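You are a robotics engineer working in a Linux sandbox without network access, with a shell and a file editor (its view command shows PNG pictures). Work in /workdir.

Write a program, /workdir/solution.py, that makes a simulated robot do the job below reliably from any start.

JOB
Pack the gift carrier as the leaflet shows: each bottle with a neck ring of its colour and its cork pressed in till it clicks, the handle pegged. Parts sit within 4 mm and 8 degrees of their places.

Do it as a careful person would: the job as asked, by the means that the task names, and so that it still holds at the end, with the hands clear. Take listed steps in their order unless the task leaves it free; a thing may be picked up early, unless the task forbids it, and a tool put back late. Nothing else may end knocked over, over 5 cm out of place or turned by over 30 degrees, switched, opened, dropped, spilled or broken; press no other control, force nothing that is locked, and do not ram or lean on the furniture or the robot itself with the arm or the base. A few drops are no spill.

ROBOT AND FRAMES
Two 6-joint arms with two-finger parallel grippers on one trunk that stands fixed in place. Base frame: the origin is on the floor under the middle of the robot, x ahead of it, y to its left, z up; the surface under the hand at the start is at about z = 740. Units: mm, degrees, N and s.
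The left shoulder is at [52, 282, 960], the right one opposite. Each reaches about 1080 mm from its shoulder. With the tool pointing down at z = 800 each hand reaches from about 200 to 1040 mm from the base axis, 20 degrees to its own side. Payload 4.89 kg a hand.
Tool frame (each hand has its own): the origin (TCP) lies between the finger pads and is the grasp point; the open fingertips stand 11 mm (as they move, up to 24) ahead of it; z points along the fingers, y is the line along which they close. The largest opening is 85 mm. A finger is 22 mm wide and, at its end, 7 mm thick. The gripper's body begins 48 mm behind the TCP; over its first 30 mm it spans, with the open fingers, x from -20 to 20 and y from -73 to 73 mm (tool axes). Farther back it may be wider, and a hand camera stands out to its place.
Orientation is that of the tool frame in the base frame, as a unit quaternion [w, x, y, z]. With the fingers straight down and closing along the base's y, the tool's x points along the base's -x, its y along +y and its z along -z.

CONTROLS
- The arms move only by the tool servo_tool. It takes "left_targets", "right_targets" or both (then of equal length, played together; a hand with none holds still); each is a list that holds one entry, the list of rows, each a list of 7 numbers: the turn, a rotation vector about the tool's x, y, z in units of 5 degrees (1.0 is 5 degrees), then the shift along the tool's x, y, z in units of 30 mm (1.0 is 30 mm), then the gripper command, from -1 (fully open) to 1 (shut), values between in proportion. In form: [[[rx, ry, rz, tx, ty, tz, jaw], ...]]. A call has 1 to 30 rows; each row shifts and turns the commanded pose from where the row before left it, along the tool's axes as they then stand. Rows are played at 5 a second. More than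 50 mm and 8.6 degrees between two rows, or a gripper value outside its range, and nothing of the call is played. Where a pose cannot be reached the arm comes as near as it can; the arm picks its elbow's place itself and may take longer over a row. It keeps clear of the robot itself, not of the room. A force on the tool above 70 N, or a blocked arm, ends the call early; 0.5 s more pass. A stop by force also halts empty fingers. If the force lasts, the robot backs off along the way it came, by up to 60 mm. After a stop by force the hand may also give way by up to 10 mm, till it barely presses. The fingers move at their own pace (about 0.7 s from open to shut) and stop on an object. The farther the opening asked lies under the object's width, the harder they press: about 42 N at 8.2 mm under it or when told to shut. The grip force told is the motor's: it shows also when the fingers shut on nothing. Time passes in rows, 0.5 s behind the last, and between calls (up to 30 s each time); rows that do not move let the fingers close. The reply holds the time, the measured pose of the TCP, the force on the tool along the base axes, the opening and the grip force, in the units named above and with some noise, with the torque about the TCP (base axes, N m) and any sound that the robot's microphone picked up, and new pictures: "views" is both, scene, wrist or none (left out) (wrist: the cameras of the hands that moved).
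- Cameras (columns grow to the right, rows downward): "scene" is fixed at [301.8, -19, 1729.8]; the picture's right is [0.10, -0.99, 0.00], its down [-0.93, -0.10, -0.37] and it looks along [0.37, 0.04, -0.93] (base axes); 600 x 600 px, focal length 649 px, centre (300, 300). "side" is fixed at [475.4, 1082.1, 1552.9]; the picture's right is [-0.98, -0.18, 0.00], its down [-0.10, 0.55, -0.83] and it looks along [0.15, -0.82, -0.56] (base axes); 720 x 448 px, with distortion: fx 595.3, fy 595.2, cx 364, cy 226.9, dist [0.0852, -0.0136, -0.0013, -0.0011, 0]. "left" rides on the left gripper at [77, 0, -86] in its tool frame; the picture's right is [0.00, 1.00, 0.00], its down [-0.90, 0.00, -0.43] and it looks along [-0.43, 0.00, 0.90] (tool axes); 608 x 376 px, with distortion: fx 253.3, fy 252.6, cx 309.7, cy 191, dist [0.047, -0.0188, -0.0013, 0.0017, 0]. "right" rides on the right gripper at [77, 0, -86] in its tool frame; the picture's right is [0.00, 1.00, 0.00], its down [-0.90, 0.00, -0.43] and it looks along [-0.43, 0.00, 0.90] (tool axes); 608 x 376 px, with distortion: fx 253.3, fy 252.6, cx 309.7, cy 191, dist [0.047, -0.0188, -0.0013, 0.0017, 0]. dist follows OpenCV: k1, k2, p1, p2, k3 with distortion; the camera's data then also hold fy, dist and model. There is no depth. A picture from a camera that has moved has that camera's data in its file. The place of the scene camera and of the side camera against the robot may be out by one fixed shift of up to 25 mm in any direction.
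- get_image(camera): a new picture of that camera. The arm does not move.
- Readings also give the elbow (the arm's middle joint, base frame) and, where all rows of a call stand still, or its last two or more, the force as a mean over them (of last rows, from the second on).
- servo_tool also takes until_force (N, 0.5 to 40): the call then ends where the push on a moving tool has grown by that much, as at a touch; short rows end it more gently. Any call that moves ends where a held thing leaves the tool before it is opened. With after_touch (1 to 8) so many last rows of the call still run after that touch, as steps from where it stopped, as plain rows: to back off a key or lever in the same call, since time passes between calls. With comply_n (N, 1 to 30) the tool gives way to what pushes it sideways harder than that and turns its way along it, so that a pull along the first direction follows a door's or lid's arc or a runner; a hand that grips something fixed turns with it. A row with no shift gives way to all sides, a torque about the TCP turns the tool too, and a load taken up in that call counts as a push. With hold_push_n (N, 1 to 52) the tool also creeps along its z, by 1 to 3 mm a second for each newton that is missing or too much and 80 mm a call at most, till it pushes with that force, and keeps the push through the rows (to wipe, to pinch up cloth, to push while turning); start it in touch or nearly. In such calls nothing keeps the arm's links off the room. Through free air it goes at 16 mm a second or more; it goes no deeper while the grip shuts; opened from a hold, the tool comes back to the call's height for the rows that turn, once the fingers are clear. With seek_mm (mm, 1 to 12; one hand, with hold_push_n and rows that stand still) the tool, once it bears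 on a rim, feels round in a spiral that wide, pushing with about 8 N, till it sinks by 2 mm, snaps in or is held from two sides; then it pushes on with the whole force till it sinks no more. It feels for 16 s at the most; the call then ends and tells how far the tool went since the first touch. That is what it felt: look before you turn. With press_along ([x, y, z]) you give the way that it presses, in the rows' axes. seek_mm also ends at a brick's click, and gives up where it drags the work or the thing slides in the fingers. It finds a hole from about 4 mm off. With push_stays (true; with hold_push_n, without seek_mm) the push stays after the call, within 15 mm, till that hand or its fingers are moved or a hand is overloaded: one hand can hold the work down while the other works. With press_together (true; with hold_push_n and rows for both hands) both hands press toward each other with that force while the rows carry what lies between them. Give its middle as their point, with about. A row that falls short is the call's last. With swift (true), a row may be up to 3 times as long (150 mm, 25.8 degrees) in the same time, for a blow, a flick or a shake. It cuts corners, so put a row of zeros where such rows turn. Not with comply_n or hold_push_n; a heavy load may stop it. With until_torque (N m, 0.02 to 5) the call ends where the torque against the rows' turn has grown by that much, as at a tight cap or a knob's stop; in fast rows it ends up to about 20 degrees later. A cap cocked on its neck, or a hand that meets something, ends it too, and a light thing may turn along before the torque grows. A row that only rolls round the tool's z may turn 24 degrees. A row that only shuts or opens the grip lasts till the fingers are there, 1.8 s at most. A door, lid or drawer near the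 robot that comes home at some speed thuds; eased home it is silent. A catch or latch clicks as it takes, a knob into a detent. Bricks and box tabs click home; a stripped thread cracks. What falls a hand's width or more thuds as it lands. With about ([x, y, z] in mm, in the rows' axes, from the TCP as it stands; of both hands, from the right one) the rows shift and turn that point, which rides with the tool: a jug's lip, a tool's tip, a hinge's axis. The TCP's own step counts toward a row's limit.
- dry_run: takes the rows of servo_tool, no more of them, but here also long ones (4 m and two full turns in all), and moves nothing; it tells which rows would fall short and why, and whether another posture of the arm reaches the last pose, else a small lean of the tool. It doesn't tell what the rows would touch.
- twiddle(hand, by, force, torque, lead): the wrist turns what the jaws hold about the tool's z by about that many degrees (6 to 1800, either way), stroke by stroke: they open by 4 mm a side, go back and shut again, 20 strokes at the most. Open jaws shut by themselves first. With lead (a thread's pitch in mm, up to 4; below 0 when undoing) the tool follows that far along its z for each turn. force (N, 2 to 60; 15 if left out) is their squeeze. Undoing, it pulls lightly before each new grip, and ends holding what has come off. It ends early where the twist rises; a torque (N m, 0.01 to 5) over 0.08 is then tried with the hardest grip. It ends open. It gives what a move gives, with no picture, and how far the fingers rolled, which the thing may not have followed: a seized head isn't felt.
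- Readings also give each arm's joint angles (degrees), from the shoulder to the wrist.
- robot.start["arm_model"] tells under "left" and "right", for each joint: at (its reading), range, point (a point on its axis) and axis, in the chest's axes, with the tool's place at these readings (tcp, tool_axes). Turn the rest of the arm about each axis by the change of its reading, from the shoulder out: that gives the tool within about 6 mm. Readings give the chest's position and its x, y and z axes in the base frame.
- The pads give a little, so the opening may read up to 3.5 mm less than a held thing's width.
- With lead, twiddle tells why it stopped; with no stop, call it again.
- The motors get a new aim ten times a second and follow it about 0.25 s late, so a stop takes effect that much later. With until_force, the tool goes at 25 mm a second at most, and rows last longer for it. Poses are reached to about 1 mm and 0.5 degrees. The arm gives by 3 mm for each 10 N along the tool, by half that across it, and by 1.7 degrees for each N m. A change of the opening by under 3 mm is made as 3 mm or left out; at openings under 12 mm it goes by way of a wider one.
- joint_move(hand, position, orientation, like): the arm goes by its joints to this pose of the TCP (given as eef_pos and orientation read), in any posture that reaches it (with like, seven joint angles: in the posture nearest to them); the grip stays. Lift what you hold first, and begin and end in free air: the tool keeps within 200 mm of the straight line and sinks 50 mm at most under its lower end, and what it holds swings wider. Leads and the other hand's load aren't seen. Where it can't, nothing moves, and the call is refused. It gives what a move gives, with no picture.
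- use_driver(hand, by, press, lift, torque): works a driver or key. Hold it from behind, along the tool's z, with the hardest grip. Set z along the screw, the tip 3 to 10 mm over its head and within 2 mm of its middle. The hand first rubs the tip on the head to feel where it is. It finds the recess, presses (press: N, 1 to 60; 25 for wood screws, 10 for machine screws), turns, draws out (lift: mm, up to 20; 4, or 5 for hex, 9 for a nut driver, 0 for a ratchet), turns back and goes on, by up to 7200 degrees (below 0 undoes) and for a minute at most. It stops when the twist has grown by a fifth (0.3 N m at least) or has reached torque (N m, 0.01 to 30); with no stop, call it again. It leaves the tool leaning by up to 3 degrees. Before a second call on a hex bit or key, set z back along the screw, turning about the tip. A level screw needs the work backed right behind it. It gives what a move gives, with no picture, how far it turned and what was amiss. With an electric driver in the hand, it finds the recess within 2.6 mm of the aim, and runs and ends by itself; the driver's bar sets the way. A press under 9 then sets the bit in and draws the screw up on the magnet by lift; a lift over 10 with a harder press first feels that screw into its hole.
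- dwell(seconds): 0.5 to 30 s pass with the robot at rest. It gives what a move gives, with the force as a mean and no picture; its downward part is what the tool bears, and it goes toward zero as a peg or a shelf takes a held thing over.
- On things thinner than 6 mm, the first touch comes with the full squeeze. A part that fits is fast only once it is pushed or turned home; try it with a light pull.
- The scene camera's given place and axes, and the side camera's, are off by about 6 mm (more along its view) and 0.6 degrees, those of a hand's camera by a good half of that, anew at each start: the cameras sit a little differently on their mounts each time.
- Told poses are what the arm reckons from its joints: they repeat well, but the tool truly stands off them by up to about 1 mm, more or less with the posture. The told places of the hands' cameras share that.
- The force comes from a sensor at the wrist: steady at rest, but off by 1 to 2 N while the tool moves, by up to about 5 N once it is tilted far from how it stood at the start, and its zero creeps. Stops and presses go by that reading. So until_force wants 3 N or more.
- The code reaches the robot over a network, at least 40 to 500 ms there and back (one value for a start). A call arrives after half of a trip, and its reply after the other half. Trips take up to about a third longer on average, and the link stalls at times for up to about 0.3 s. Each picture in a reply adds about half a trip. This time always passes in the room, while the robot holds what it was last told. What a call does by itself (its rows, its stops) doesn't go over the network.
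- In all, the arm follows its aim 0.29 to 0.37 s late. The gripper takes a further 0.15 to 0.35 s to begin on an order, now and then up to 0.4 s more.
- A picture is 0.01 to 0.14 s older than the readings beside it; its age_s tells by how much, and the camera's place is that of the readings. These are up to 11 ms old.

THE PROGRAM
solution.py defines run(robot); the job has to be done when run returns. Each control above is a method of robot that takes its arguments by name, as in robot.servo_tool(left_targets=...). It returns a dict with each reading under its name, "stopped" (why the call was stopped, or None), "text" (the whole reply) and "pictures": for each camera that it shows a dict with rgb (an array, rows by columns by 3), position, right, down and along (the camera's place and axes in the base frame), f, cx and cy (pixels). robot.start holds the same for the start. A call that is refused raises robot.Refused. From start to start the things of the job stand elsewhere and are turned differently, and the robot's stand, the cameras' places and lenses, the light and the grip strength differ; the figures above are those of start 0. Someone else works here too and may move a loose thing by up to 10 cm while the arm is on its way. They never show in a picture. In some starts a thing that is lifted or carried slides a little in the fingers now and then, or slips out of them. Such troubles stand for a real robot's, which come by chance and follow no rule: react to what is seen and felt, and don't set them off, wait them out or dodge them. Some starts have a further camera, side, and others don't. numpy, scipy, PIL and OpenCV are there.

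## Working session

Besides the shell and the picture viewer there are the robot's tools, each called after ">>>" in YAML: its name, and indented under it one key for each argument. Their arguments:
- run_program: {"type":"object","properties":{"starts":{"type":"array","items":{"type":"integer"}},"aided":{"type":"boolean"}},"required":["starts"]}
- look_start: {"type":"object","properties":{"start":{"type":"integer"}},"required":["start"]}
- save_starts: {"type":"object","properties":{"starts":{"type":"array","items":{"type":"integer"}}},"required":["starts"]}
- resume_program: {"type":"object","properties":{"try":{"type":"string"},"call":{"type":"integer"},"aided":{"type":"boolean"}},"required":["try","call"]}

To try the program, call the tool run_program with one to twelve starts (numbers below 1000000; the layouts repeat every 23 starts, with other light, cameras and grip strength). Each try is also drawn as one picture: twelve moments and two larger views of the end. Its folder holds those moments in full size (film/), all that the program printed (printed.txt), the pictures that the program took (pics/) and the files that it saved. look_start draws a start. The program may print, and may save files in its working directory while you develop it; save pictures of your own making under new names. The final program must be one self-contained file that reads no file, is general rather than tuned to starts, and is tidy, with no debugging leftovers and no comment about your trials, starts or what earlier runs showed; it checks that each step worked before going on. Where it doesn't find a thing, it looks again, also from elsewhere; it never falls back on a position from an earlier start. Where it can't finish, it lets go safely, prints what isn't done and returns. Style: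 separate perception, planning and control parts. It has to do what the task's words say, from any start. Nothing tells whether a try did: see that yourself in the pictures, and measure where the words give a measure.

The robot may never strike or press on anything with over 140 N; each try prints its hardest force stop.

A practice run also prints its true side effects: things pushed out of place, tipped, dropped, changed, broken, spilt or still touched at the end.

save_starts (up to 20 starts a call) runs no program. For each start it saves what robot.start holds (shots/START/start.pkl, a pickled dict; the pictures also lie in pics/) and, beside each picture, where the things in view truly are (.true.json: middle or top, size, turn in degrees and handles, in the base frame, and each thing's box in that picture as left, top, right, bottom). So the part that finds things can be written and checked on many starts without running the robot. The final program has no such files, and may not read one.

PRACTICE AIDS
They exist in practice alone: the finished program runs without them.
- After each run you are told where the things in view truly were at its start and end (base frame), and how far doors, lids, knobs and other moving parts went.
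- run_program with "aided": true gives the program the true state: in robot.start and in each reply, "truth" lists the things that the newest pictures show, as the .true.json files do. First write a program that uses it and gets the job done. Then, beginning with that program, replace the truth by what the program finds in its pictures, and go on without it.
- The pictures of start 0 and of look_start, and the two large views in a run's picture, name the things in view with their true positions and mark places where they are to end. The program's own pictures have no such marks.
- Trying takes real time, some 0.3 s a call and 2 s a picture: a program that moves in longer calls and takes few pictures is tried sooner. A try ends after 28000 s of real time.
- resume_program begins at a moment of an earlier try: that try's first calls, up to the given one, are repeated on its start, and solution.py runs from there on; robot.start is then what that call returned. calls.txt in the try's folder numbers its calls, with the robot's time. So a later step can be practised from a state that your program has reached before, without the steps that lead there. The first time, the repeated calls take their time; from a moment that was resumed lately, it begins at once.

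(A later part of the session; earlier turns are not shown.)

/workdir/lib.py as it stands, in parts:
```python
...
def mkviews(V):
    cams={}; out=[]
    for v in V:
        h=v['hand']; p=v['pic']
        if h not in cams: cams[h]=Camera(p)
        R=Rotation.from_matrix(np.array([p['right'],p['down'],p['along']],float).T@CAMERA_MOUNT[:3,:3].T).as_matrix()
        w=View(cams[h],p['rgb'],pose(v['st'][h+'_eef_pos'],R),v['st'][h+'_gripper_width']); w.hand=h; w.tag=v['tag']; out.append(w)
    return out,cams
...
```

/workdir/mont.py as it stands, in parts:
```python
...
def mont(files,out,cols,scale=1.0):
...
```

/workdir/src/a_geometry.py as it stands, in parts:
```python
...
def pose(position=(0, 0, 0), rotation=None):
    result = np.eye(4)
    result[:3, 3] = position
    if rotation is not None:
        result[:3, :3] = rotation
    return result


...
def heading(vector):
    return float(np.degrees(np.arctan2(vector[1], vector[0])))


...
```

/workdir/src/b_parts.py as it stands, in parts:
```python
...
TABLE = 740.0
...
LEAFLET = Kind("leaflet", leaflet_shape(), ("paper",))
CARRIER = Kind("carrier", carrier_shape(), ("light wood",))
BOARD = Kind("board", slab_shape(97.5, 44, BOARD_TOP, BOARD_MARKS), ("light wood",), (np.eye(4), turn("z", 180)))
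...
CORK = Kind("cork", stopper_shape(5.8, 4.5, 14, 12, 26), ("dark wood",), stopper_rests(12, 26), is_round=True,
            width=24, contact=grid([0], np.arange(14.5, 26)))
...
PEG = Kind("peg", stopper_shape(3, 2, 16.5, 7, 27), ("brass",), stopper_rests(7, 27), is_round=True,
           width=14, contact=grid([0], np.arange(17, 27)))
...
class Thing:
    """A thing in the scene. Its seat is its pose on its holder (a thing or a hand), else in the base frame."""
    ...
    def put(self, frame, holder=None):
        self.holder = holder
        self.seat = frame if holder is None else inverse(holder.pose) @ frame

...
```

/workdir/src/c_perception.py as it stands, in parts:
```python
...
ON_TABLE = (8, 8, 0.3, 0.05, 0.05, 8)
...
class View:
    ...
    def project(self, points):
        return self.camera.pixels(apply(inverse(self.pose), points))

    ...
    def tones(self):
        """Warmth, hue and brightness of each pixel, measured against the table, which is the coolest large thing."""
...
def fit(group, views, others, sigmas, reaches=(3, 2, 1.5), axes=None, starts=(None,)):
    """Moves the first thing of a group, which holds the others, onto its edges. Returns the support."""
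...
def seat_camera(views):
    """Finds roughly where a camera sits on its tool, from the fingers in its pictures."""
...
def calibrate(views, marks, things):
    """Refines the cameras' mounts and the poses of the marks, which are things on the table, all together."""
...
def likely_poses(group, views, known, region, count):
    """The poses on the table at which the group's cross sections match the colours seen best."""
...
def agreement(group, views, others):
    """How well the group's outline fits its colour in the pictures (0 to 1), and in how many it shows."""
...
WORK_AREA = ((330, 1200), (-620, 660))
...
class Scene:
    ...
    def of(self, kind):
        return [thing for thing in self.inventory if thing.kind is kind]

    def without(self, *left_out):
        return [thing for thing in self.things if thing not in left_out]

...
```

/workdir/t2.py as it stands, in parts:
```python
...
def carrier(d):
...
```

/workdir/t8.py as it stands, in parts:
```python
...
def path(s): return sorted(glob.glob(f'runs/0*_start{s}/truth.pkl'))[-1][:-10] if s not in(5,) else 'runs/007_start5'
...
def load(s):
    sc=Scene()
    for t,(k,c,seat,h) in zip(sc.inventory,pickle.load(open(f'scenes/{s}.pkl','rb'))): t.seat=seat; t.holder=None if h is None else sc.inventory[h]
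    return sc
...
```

```bash
cd /workdir && cat lib.py; cat t8.py; cat mont.py; cat tr.py; cat t9.py; ls runs scenes; ls runs/010_start*/ | head -40
```

```text
import glob,pickle,sys,time,os
for _f in sorted(glob.glob('/workdir/src/[a-f]_*.py')): exec(compile(open(_f).read(),_f,'exec'))
from mont import mont
np.set_printoptions(precision=2,suppress=True,linewidth=200)
def mkviews(V):
    cams={}; out=[]
    for v in V:
        h=v['hand']; p=v['pic']
        if h not in cams: cams[h]=Camera(p)
        R=Rotation.from_matrix(np.array([p['right'],p['down'],p['along']],float).T@CAMERA_MOUNT[:3,:3].T).as_matrix()
        w=View(cams[h],p['rgb'],pose(v['st'][h+'_eef_pos'],R),v['st'][h+'_gripper_width']); w.hand=h; w.tag=v['tag']; out.append(w)
    return out,cams
def draw(view,things,k=2,crop=None,gamma=1.0):
    im=cv2.resize((255*(view.image[...,::-1].clip(0,255)/255)**gamma).astype(np.uint8),None,fx=k,fy=k,interpolation=cv2.INTER_CUBIC)
    for t in things:
        for u in view.project(view.edges(t,things)[0]): 
            cv2.circle(im,tuple(np.round((u+.5)*k-.5).astype(int)),0 if k<3 else 1,(0,255,0),-1)
    if crop is not None:
        u=view.project(np.array(crop[0],float)); im=cv2.getRectSubPix(im,(int(crop[1]*k),int(crop[1]*k)),tuple(map(float,(u+.5)*k)))
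    return im
from lib import *
from multiprocessing import Pool
cv2.setNumThreads(1)
def path(s): return sorted(glob.glob(f'runs/0*_start{s}/truth.pkl'))[-1][:-10] if s not in(5,) else 'runs/007_start5'
def dump(sc): return [(t.kind.name,t.colour,None if t.seat is None else t.seat,None if t.holder is None else sc.inventory.index(t.holder)) for t in sc.inventory]
def load(s):
    sc=Scene()
    for t,(k,c,seat,h) in zip(sc.inventory,pickle.load(open(f'scenes/{s}.pkl','rb'))): t.seat=seat; t.holder=None if h is None else sc.inventory[h]
    return sc
def run(s):
    vs,cams=mkviews([v for v in pickle.load(open(path(s)+'/views.pkl','rb')) if v['tag']=='survey'])
    T=pickle.load(open(path(s)+'/truth.pkl','rb')) or []
    t0=time.time(); sc=Scene(); sc.first_survey(vs); m=sc.tell_dividers_apart(vs) if sc.rack.is_found else 0
    out=f'{s:2d} {time.time()-t0:.0f}s miss {[str(t) for t in sc.missing]} div {m:.2f} {"near" if sc.of(LOWER_DIVIDER)[0].middle[0]<sc.of(UPPER_DIVIDER)[0].middle[0] else "FAR"}'
    out+=' fing '+' '.join('%.2f'%support([finger_sighting(v,0) for v in vs if v.camera is c],np.zeros(6)) for c in cams.values())
    if T:
        e=[min(np.linalg.norm(np.array(u['centre'][:2])-t.middle[:2]) for t in sc.things) for u in T]; out+=f' err max {max(e):.1f} {T[int(np.argmax(e))]["name"][-8:]}'
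    out+=' |'
    for k,_ in INVENTORY:
        A=[(agreement(sc.group(t),vs,sc.things),t) for t in sc.of(k) if t.is_found]
        if A: out+=f' {k.name[:3]} {min(a[0][0] for a in A):.2f}/{min(a[0][1] for a in A):.0f}'+''.join('' if t.pose[2,2]>.9 else 'L' if t.pose[2,2]>-.5 else 'U' for a,t in A)
    out+=' E %.2f %.2f'%tuple(fit([t],vs,sc.things,ON_TABLE,(1.5,)) for t in (sc.carrier,sc.of(LEAFLET)[0]) if t.is_found) if sc.of(LEAFLET)[0].is_found else ''
    os.makedirs('scenes',exist_ok=True); pickle.dump(dump(sc),open(f'scenes/{s}.pkl','wb'))
    cv2.imwrite(f'scenes/{s}.png',np.hstack([draw(vs[i],sc.things,1) for i in (2,len(vs)//2-1,len(vs)//2+2)]))
    return out
if __name__=='__main__':
    with Pool(2) as p:
        for o in p.imap(run,[int(a) for a in sys.argv[1:]] or range(23)): print(o,flush=True)
import sys,cv2,numpy as np
def mont(files,out,cols,scale=1.0):
    ims=[cv2.imread(f) if isinstance(f,str) else f for f in files]
    h=max(i.shape[0] for i in ims); w=max(i.shape[1] for i in ims)
    rows=(len(ims)+cols-1)//cols
    M=np.zeros((rows*h,cols*w,3),np.uint8)
    for k,i in enumerate(ims):
        M[(k//cols)*h:(k//cols)*h+i.shape[0],(k%cols)*w:(k%cols)*w+i.shape[1]]=i
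    if scale!=1: M=cv2.resize(M,None,fx=scale,fy=scale,interpolation=cv2.INTER_CUBIC if scale>1 else cv2.INTER_AREA)
    cv2.imwrite(out,M)
if __name__=='__main__':
    mont(sys.argv[4:],sys.argv[1],int(sys.argv[2]),float(sys.argv[3]))
import json,glob,sys,os
def truth(s):
    T=[]
    for f in glob.glob(f'shots/{s}/pics/*.true.json'):
        for t in json.load(open(f))['things']:
            if not any(u['name']==t['name'] and u.get('centre')==t.get('centre') for u in T): T.append(t)
    return T
if __name__=='__main__':
  for s in range(23):
    T=truth(s)
    if not T: print(s,'none'); continue
    from collections import Counter
    print(s,dict(Counter(t['name'].split()[-1] for t in T)))
    for t in T:
        if t['name'] in('bottle carrier','slotted divider','handle bar') or t['tilt']!=0 or set(t)-{'name','centre','size','yaw','tilt','foot_top_z','box'}: print('    ',{k:v for k,v in t.items() if k!='box'})
from lib import *
import t8
vs,cams=mkviews(pickle.load(open('runs/007_start0/views.pkl','rb')))
for h in cams: seat_camera([v for v in vs if v.hand==h][:2])
C=Thing(CARRIER,'light wood',shift(710,109,740)@turn('z',-91)); B=Thing(BOARD,'light wood',shift(642,-88,740)@turn('z',-95))
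calibrate(vs,[C,B],[C,B]); calibrate(vs,[C,B],[C,B]); print(C.pose[:3,3],B.pose[:3,3])
X=[]
for r in('003','004'):
    for e in pickle.load(open(f'runs/{r}_start0/log.pkl','rb')):
        if e['cam'] in cams:
            p=e['pic']; T=pose(p['position'],Rotation.from_matrix(np.array([p['right'],p['down'],p['along']],float).T).as_matrix())@inverse(CAMERA_MOUNT)@shift(0,0,-1.2 if e['cam']=='left' else 0.3)
            v=View(cams[e['cam']],p['rgb'],T,85.3); v.tag=e['tag']; X.append(v)
if __name__=='__main__':
    o=[]
    for c,col in(((444,125),'red'),((674,267),'red'),((679,355),'yellow'),((809,126),'yellow')):
        t=Thing(BOTTLE,col,shift(*c,740)); W=[v for v in vs+X if np.all(np.abs(v.project(t.middle+[0,0,30])-(304,150))<(250,110)) and np.linalg.norm(v.pose[:3,3]-t.middle)<400]
        W.sort(key=lambda v:np.linalg.norm(v.pose[:3,3]-t.middle))
        print(fit([t],W,[C],ON_TABLE),t.pose[:3,3])
        o+=[draw(v,[t],3,(t.middle+[0,0,30],120),.8) for v in W[:5]]
    mont(o,'v/a.png',5)
runs:
003_start0
004_start0
005_start0
006_start0
007_start0
007_start2
007_start3
007_start4
007_start5
007_start7
008_start5
009_start1
009_start13
009_start14
009_start15
009_start17
009_start18
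009_start19
009_start20
010_start10
010_start11
010_start12
010_start16
010_start21
010_start22
010_start6
010_start8
010_start9

scenes:
0.pkl
0.png
1.pkl
1.png
10.pkl
10.png
11.pkl
11.png
12.pkl
12.png
13.pkl
13.png
14.pkl
14.png
15.pkl
15.png
16.pkl
16.png
17.pkl
17.png
18.pkl
18.png
19.pkl
19.png
2.pkl
2.png
20.pkl
20.png
21.pkl
21.png
22.pkl
22.png
3.pkl
3.png
4.pkl
4.png
5.pkl
5.png
6.pkl
6.png
7.pkl
7.png
8.pkl
8.png
9.pkl
9.png
runs/010_start10/:
calls.txt
film
film.png
pics
printed.txt
solution.py
truth.pkl
views.pkl

runs/010_start11/:
calls.txt
film
film.png
pics
printed.txt
solution.py
truth.pkl
views.pkl

runs/010_start12/:
calls.txt
film
film.png
pics
printed.txt
solution.py
truth.pkl
views.pkl

runs/010_start16/:
calls.txt
film
film.png
pics
printed.txt
solution.py
truth.pkl
views.pkl
```

View /workdir/start0/pics/000_scene.png

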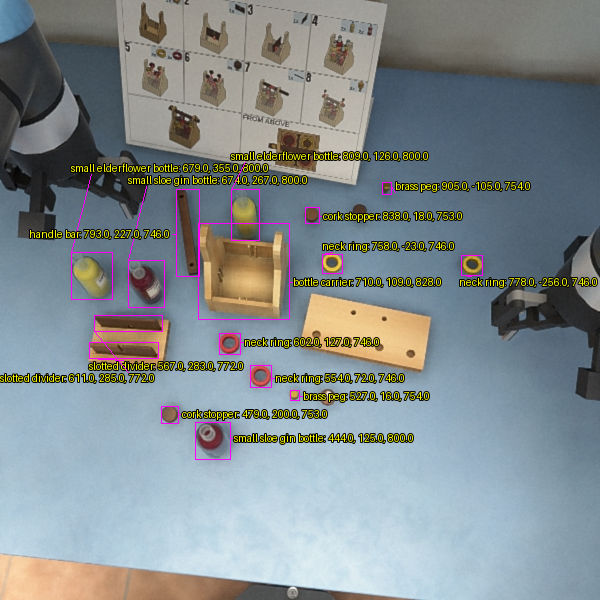

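```bash
cd /workdir && cat > t11.py <<'E'
from lib import *
import t8
for s in (1,14):
    sc=t8.load(s); print(s,[(str(t),t.pose[:3,3].round()) for t in sc.things if t.kind in(PEG,CORK,LEAFLET,CARRIER)])
mont(['shots/1/pics/000_scene.png','shots/14/pics/000_scene.png'],'v/a.png',2,1.5)
E
python3 t11.py
```

```text
1 [('leaflet', array([1020.,  111.,  740.])), ('carrier', array([785.,  67., 740.])), ('cork', array([ 559., -151.,  740.])), ('cork', array([696.,   6., 740.])), ('cork', array([654.,  68., 740.])), ('cork', array([966., -14., 739.])), ('peg', array([632., -68., 740.]))]
14 [('leaflet', array([1015.,  143.,  740.])), ('carrier', array([764.,  51., 740.])), ('cork', array([771., 192., 740.])), ('cork', array([ 678., -328.,  740.])), ('cork', array([ 869., -203.,  740.])), ('cork', array([ 959., -113.,  740.])), ('peg', array([ 949., -228.,  740.]))]
```

View /workdir/v/a.png

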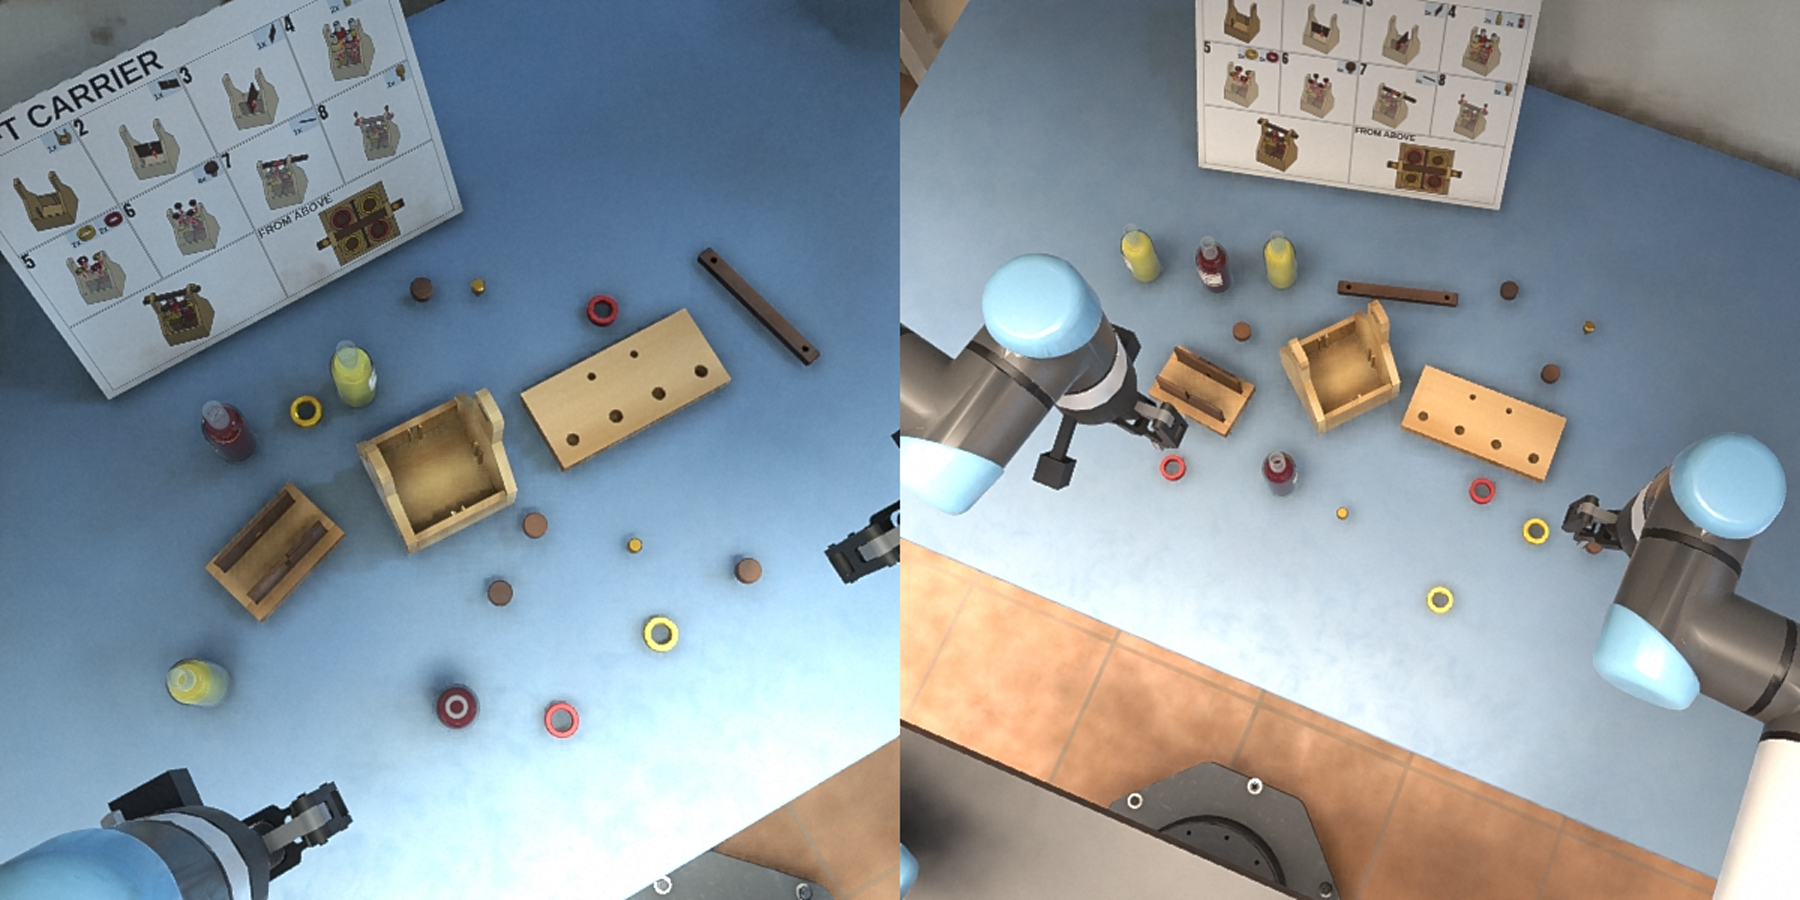

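```bash
cd /workdir && cat > t11.py <<'E'
from lib import *
import t8
o=[]
for s in (1,14):
    vs,cams=mkviews([v for v in pickle.load(open(t8.path(s)+'/views.pkl','rb')) if v['tag']=='survey'])
    sc=t8.load(s)
    for camera in cams.values(): seat_camera([v for v in vs if v.camera is camera][:2])
    for _ in range(2): calibrate(vs,[sc.carrier,sc.of(BOARD)[0]],sc.things)
    for p in sc.of(PEG): p.seat=None
    p=sc.of(PEG)[0]
    for rest in PEG.rests:
        p.put(rest); known=sc.without(p)
        for f in likely_poses([p],vs,known,WORK_AREA,6):
            p.put(f); e=fit([p],vs,known,ON_TABLE,(5,3,2,1.5)); print(s,f[:3,3],p.pose[:3,3],p.pose[2,2].round(),'edge %.2f'%e,np.round(agreement([p],vs,known),2))
E
python3 t11.py
```

```text
1 [632. -68. 740.] [631.74 -68.14 739.89] 1.0 edge 0.63 [0.73 7.86]
1 [332.  56. 740.] [332.3   53.76 740.  ] 1.0 edge 0.03 [0.23 2.91]
1 [336.  80. 740.] [340.4   82.58 739.99] 1.0 edge 0.07 [0.18 2.89]
1 [344.  72. 740.] [345.89  72.59 739.99] 1.0 edge 0.03 [0.17 3.32]
1 [944. -66. 740.] [941.17 -66.44 739.59] 1.0 edge 0.68 [ 0.63 12.  ]
1 [356. 134. 740.] [359.02 135.72 739.98] 1.0 edge 0.05 [0.39 3.96]
1 [610.5 -70.  747. ] [610.47 -70.85 746.97] -0.0 edge 0.27 [0.34 7.9 ]
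1 [645.41 -50.71 747.  ] [644.64 -51.02 747.06] 0.0 edge 0.32 [0.36 8.45]
1 [624.1  -49.86 747.  ] [624.08 -50.55 747.1 ] 0.0 edge 0.27 [0.37 8.31]
1 [629.4  -91.25 747.  ] [627.34 -90.62 747.11] 0.0 edge 0.27 [0.37 8.01]
1 [329.4   34.75 747.  ] [329.25  34.86 747.  ] 0.0 edge 0.04 [0.14 3.  ]
1 [316.5  80.  747. ] [315.99  79.28 747.  ] 0.0 edge 0.07 [0.14 2.97]
1 [634. -70. 767.] [633.76 -70.6  766.98] -1.0 edge 0.29 [0.5  8.27]
1 [338.  80. 767.] [339.04  81.79 767.  ] -1.0 edge 0.06 [0.19 2.99]
1 [332.  56. 767.] [330.5   58.93 766.99] -1.0 edge 0.03 [0.17 2.97]
1 [946. -68. 767.] [946.6  -66.94 767.33] -1.0 edge 0.35 [ 0.41 12.  ]
1 [356.  84. 767.] [355.89  86.19 766.95] -1.0 edge 0.12 [0.39 4.  ]
1 [356. 136. 767.] [355.61 135.27 767.01] -1.0 edge 0.08 [0.42 4.  ]
14 [ 950. -228.  740.] [ 948.85 -227.77  739.79] 1.0 edge 0.69 [0.63 5.58]
14 [334. 184. 740.] [333.34 186.06 740.  ] 1.0 edge 0.06 [0.25 2.65]
14 [332. 156. 740.] [329.53 156.81 740.01] 1.0 edge 0.03 [0.15 2.  ]
14 [354. 250. 740.] [356.1  253.71 739.99] 1.0 edge 0.09 [0.35 2.42]
14 [596. -22. 740.] [594.69 -21.93 739.87] 1.0 edge 0.56 [0.6  7.26]
14 [332. 328. 740.] [332.14 331.17 740.  ] 1.0 edge 0.03 [0.02 1.  ]
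14 [357.49 199.42 747.  ] [362.44 198.99 747.  ] 0.0 edge 0.09 [0.23 2.69]
14 [319.58 183.42 747.  ] [321.54 185.9  747.  ] -0.0 edge 0.03 [0.19 2.55]
14 [332.54 221.42 747.  ] [332.18 222.51 747.  ] 0.0 edge 0.02 [0.15 2.57]
14 [338.03 166.65 747.  ] [336.84 166.11 747.02] 0.0 edge 0.04 [0.12 2.8 ]
14 [347.41 285.29 747.  ] [348.11 285.8  747.  ] 0.0 edge 0.04 [0.3  1.76]
14 [319.58 253.42 747.  ] [320.51 254.19 747.  ] -0.0 edge 0.07 [0.3  1.75]
14 [336. 198. 767.] [340.45 199.47 767.  ] -1.0 edge 0.04 [0.21 2.44]
14 [ 954. -228.  767.] [ 955.66 -227.24  767.06] -1.0 edge 0.38 [0.46 6.3 ]
14 [354. 252. 767.] [354.6  252.64 766.99] -1.0 edge 0.18 [0.4  2.49]
14 [340. 262. 767.] [342.07 260.57 767.  ] -1.0 edge 0.04 [0.27 1.83]
14 [332. 154. 767.] [332.71 153.99 767.  ] -1.0 edge 0.02 [0.22 2.76]
14 [334. 322. 767.] [332.2  320.98 767.  ] -1.0 edge 0.04 [0.22 1.25]
```

```bash
cd /workdir && python3 - <<'E'
from lib import *
import t8
for s in range(23):
    sc=t8.load(s); L=sc.of(LEAFLET)[0]; B=sc.of(BOARD)[0]
    print(s, None if not L.is_found else (L.pose[:2,3].round(),round(heading(L.pose[:3,0]))), sc.carrier.pose[:2,3].round(), round(heading(sc.carrier.pose[:3,0])), B.pose[:2,3].round(), round(heading(B.pose[:3,0])), sc.rack.pose[:2,3].round(), round(heading(sc.rack.pose[:3,0])))
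mont([f'scenes/{s}.png' for s in (3,16,4,11)],'v/a.png',1)
E
```

```text
0 (array([931., 157.]), -6) [710. 109.] -91 [640. -86.] -97 [589. 284.] -88
1 (array([1020.,  111.]), 1) [785.  67.] -91 [ 775. -145.] -90 [795. 239.] -71
2 (array([1050.,  247.]), -4) [851. 145.] -83 [825. -46.] -90 [779. 351.] 82
3 None [821. 262.] 79 [775.   5.] -90 [661. 360.] 59
4 (array([1059.,   88.]), -2) [852. -33.] -90 [ 824. -219.] -100 [772. 222.] -86
5 (array([1040.,   93.]), -9) [730.  67.] -75 [ 769. -148.] -88 [694. 216.] -90
6 (array([1021.,  -26.]), -10) [796.   5.] -89 [ 776. -195.] -90 [660. 172.] 74
7 (array([1029.,  159.]), 4) [633.  99.] 22 [775. -45.] -90 [655. 338.] -69
8 (array([1027.,  -51.]), -2) [806.   7.] -92 [ 774. -195.] -90 [667. 136.] 85
9 (array([1050.,  115.]), -11) [837.  34.] -91 [ 825. -145.] -90 [721. 211.] 77
10 (array([1050.,  -30.]), -3) [892. 119.] -2 [ 825. -145.] -90 [757. 197.] 77
11 (array([805., -55.]), 2) [594.  55.] -47 [ 625. -146.] -90 [628. 235.] 85
12 (array([990., 114.]), 7) [774.  89.] 80 [ 725. -145.] -90 [609. 240.] -75
13 (array([1028.,  197.]), 4) [938. 172.] -9 [775. -45.] -90 [667. 297.] 71
14 (array([1015.,  143.]), 13) [764.  51.] -41 [ 775. -145.] -90 [679. 210.] 83
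15 (array([1033.,   14.]), 6) [828. 108.] -81 [ 775. -145.] -90 [670. 232.] 71
16 None [845. 224.] 81 [826.   6.] -90 [837. 389.] -83
17 (array([973., 125.]), 2) [724. 160.] -84 [664. -25.] -92 [645. 339.] -71
18 (array([1058.,  127.]), 7) [824. 228.] 87 [825.   5.] -90 [660. 316.] -91
19 (array([ 857., -473.]), -92) [796. 177.] -1 [775.   5.] -90 [776. 331.] -90
20 (array([977., 111.]), 3) [795. 168.] -83 [725. -45.] -90 [674. 324.] -91
21 (array([1009.,  -17.]), -1) [826.  67.] 65 [ 775. -146.] -90 [655. 212.] -79
22 (array([1058.,   49.]), -2) [834. 109.] 37 [825. -95.] -90 [733. 291.] 86
```

View /workdir/v/a.png

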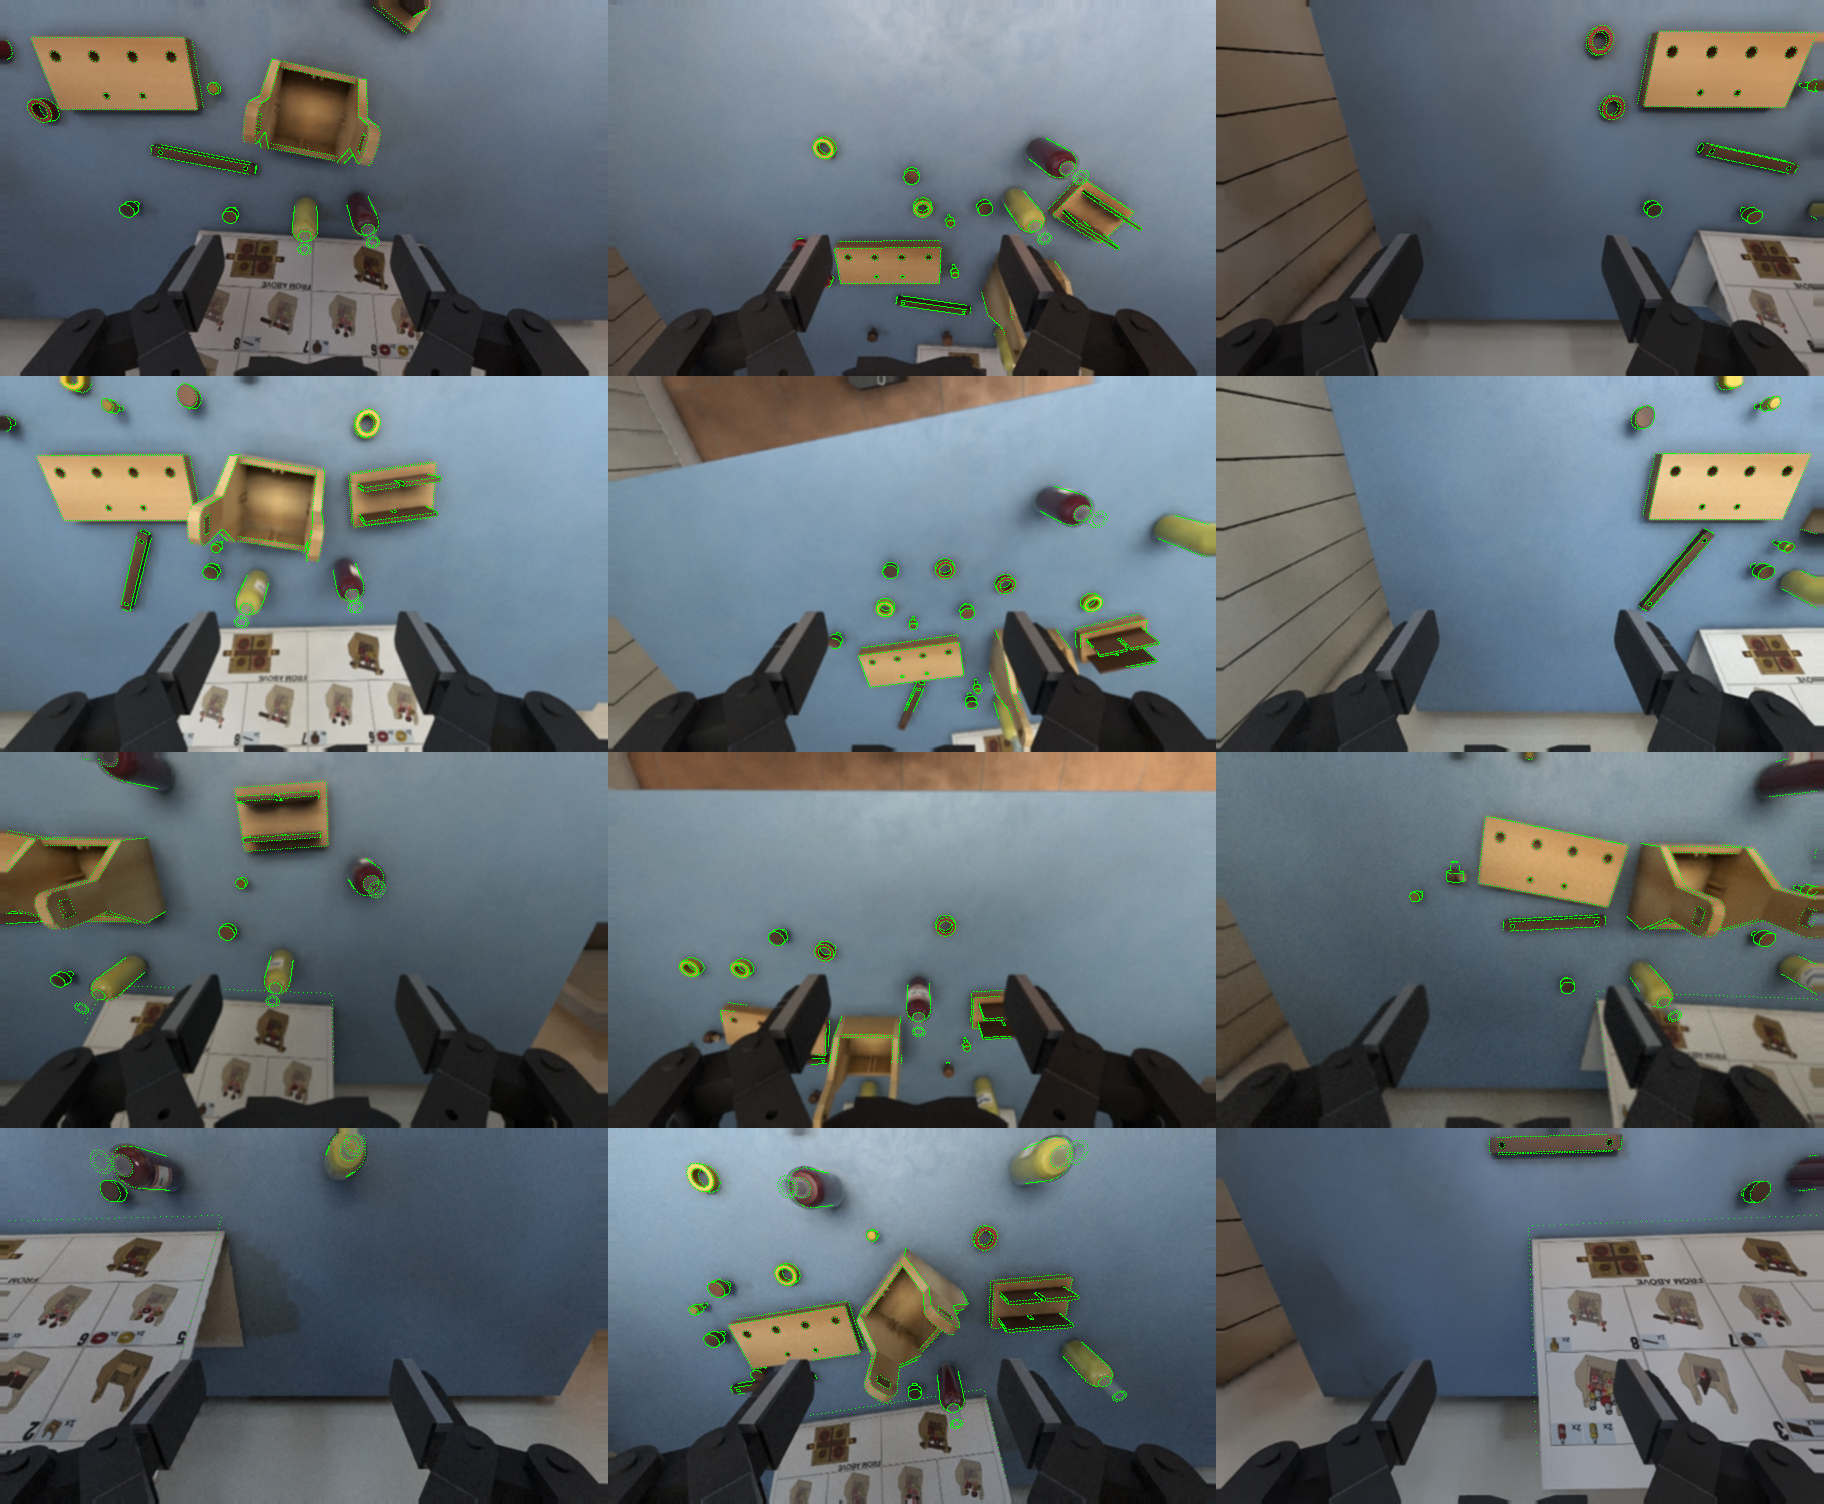

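```bash
cd /workdir && cat > t11.py <<'E'
from lib import *
import t8
o=[]
for s in (3,16,19,4,11,14,22):
    vs,cams=mkviews([v for v in pickle.load(open(t8.path(s)+'/views.pkl','rb')) if v['tag']=='survey'])
    for camera in cams.values(): seat_camera([v for v in vs if v.camera is camera][:2])
    p=Thing(LEAFLET,'paper'); p.put(np.eye(4))
    for f in likely_poses([p],vs,[],WORK_AREA,4):
        p.put(f); e=fit([p],vs,[],ON_TABLE,(5,3,2,1.5)); a=p.pose.copy()
        p.put(f); t0=time.time(); e2=fit([p],vs,[],(30,30,.3,.05,.05,8),(8,5,3,2),starts=[(x,y,0,0,0,0) for x in(-15,0,15) for y in (-20,0,20)])
        print(s,f[:2,3],round(heading(f[:3,0])),a[:2,3],'edge %.2f'%e,p.pose[:2,3],round(heading(p.pose[:3,0])),'edge %.2f'%e2,np.round(agreement([p],vs,[]),2),round(time.time()-t0,1))
    xs,ys=np.meshgrid(np.arange(100,1400,5.),np.arange(-850,850,5.),indexing='ij'); P=np.stack([xs,ys,xs*0+TABLE],-1)
    f=sum(cv2.remap(np.dstack([(v.tones[0]<0.15)*~v.blind,~v.blind]).astype(np.float32),v.project(P).astype(np.float32),None,cv2.INTER_LINEAR) for v in vs)
    o.append(cv2.cvtColor((255*f[...,0]/(f[...,1]+.3)).astype(np.uint8),cv2.COLOR_GRAY2BGR))
mont(o,'v/a.png',4)
E
python3 t11.py
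```

```text
3 [ 582. -620.] 86 [ 582. -620.] edge 0.00 [ 582. -620.] 86 edge 0.00 [0.32 4.61] 0.0
3 [ 642. -470.] -90 [ 645.24 -470.18] edge 0.02 [ 627.98 -492.88] -91 edge 0.07 [0.4  4.54] 0.2
3 [ 810. -620.] 86 [ 810.35 -620.48] edge 0.09 [ 811.98 -616.46] 87 edge 0.10 [0.36 4.52] 0.0
3 [1038.  268.] -2 [1043.4   268.32] edge 0.39 [1048.25  267.81] -4 edge 0.74 [0.8  2.04] 0.2
16 [ 540. -470.] -90 [ 540.53 -472.44] edge 0.04 [ 524.85 -451.25] -90 edge 0.05 [0.25 4.52] 0.2
16 [ 756. -620.] 86 [ 756.44 -620.37] edge 0.09 [ 759.11 -625.8 ] 89 edge 0.10 [0.4  5.36] 0.0
16 [ 840. -470.] -90 [ 834.24 -467.75] edge 0.02 [ 859.15 -498.32] -90 edge 0.03 [0.64 3.99] 0.2
16 [ 534. -620.] 86 [ 534. -620.] edge 0.00 [ 503.08 -615.18] 81 edge 0.43 [0.16 4.23] 0.0
19 [ 540. -470.] -90 [ 536.96 -471.29] edge 0.03 [ 549.24 -493.7 ] -89 edge 0.06 [0.37 3.98] 0.2
19 [ 858. -470.] -90 [ 857.91 -474.77] edge 0.07 [ 857.05 -496.19] -92 edge 0.08 [0.62 4.29] 0.2
19 [ 756. -620.] 86 [ 755.96 -619.97] edge 0.04 [ 757.32 -619.61] 87 edge 0.09 [0.31 5.56] 0.0
19 [1044.  214.] 2 [1052.94  217.17] edge 0.40 [1060.67  217.31] 2 edge 0.56 [0.8  3.99] 0.3
4 [1056.   88.] -2 [1058.99   89.16] edge 0.12 [1082.27   91.34] -3 edge 0.47 [0.81 1.2 ] 0.2
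11 [804. -56.] 2 [804.71 -54.77] edge 0.12 [823.15 -39.58] 1 edge 0.50 [0.7  8.29] 0.5
11 [972. -62.] -66 [974.24 -62.45] edge 0.10 [986.93 -80.21] -66 edge 0.14 [0.24 6.71] 0.5
14 [1008.  142.] 14 [1014.21  142.67] edge 0.21 [1027.35  145.85] 14 edge 0.59 [0.7  4.67] 0.4
22 [1050.   46.] -2 [1057.91   49.31] edge 0.15 [1080.31   50.72] -7 edge 0.35 [0.83 5.55] 0.4
22 [ 330. -620.] 58 [ 330. -620.] edge 0.00 [ 330. -620.] 58 edge 0.00 [0.18 2.18] 0.0
22 [ 540. -476.] -90 [ 542.86 -475.45] edge 0.02 [ 523.4  -476.48] -90 edge 0.03 [0.1  4.28] 0.2
22 [330. 658.] -26 [333.02 660.7 ] edge 0.05 [348.14 655.43] -25 edge 0.10 [0.09 1.86] 0.1
```

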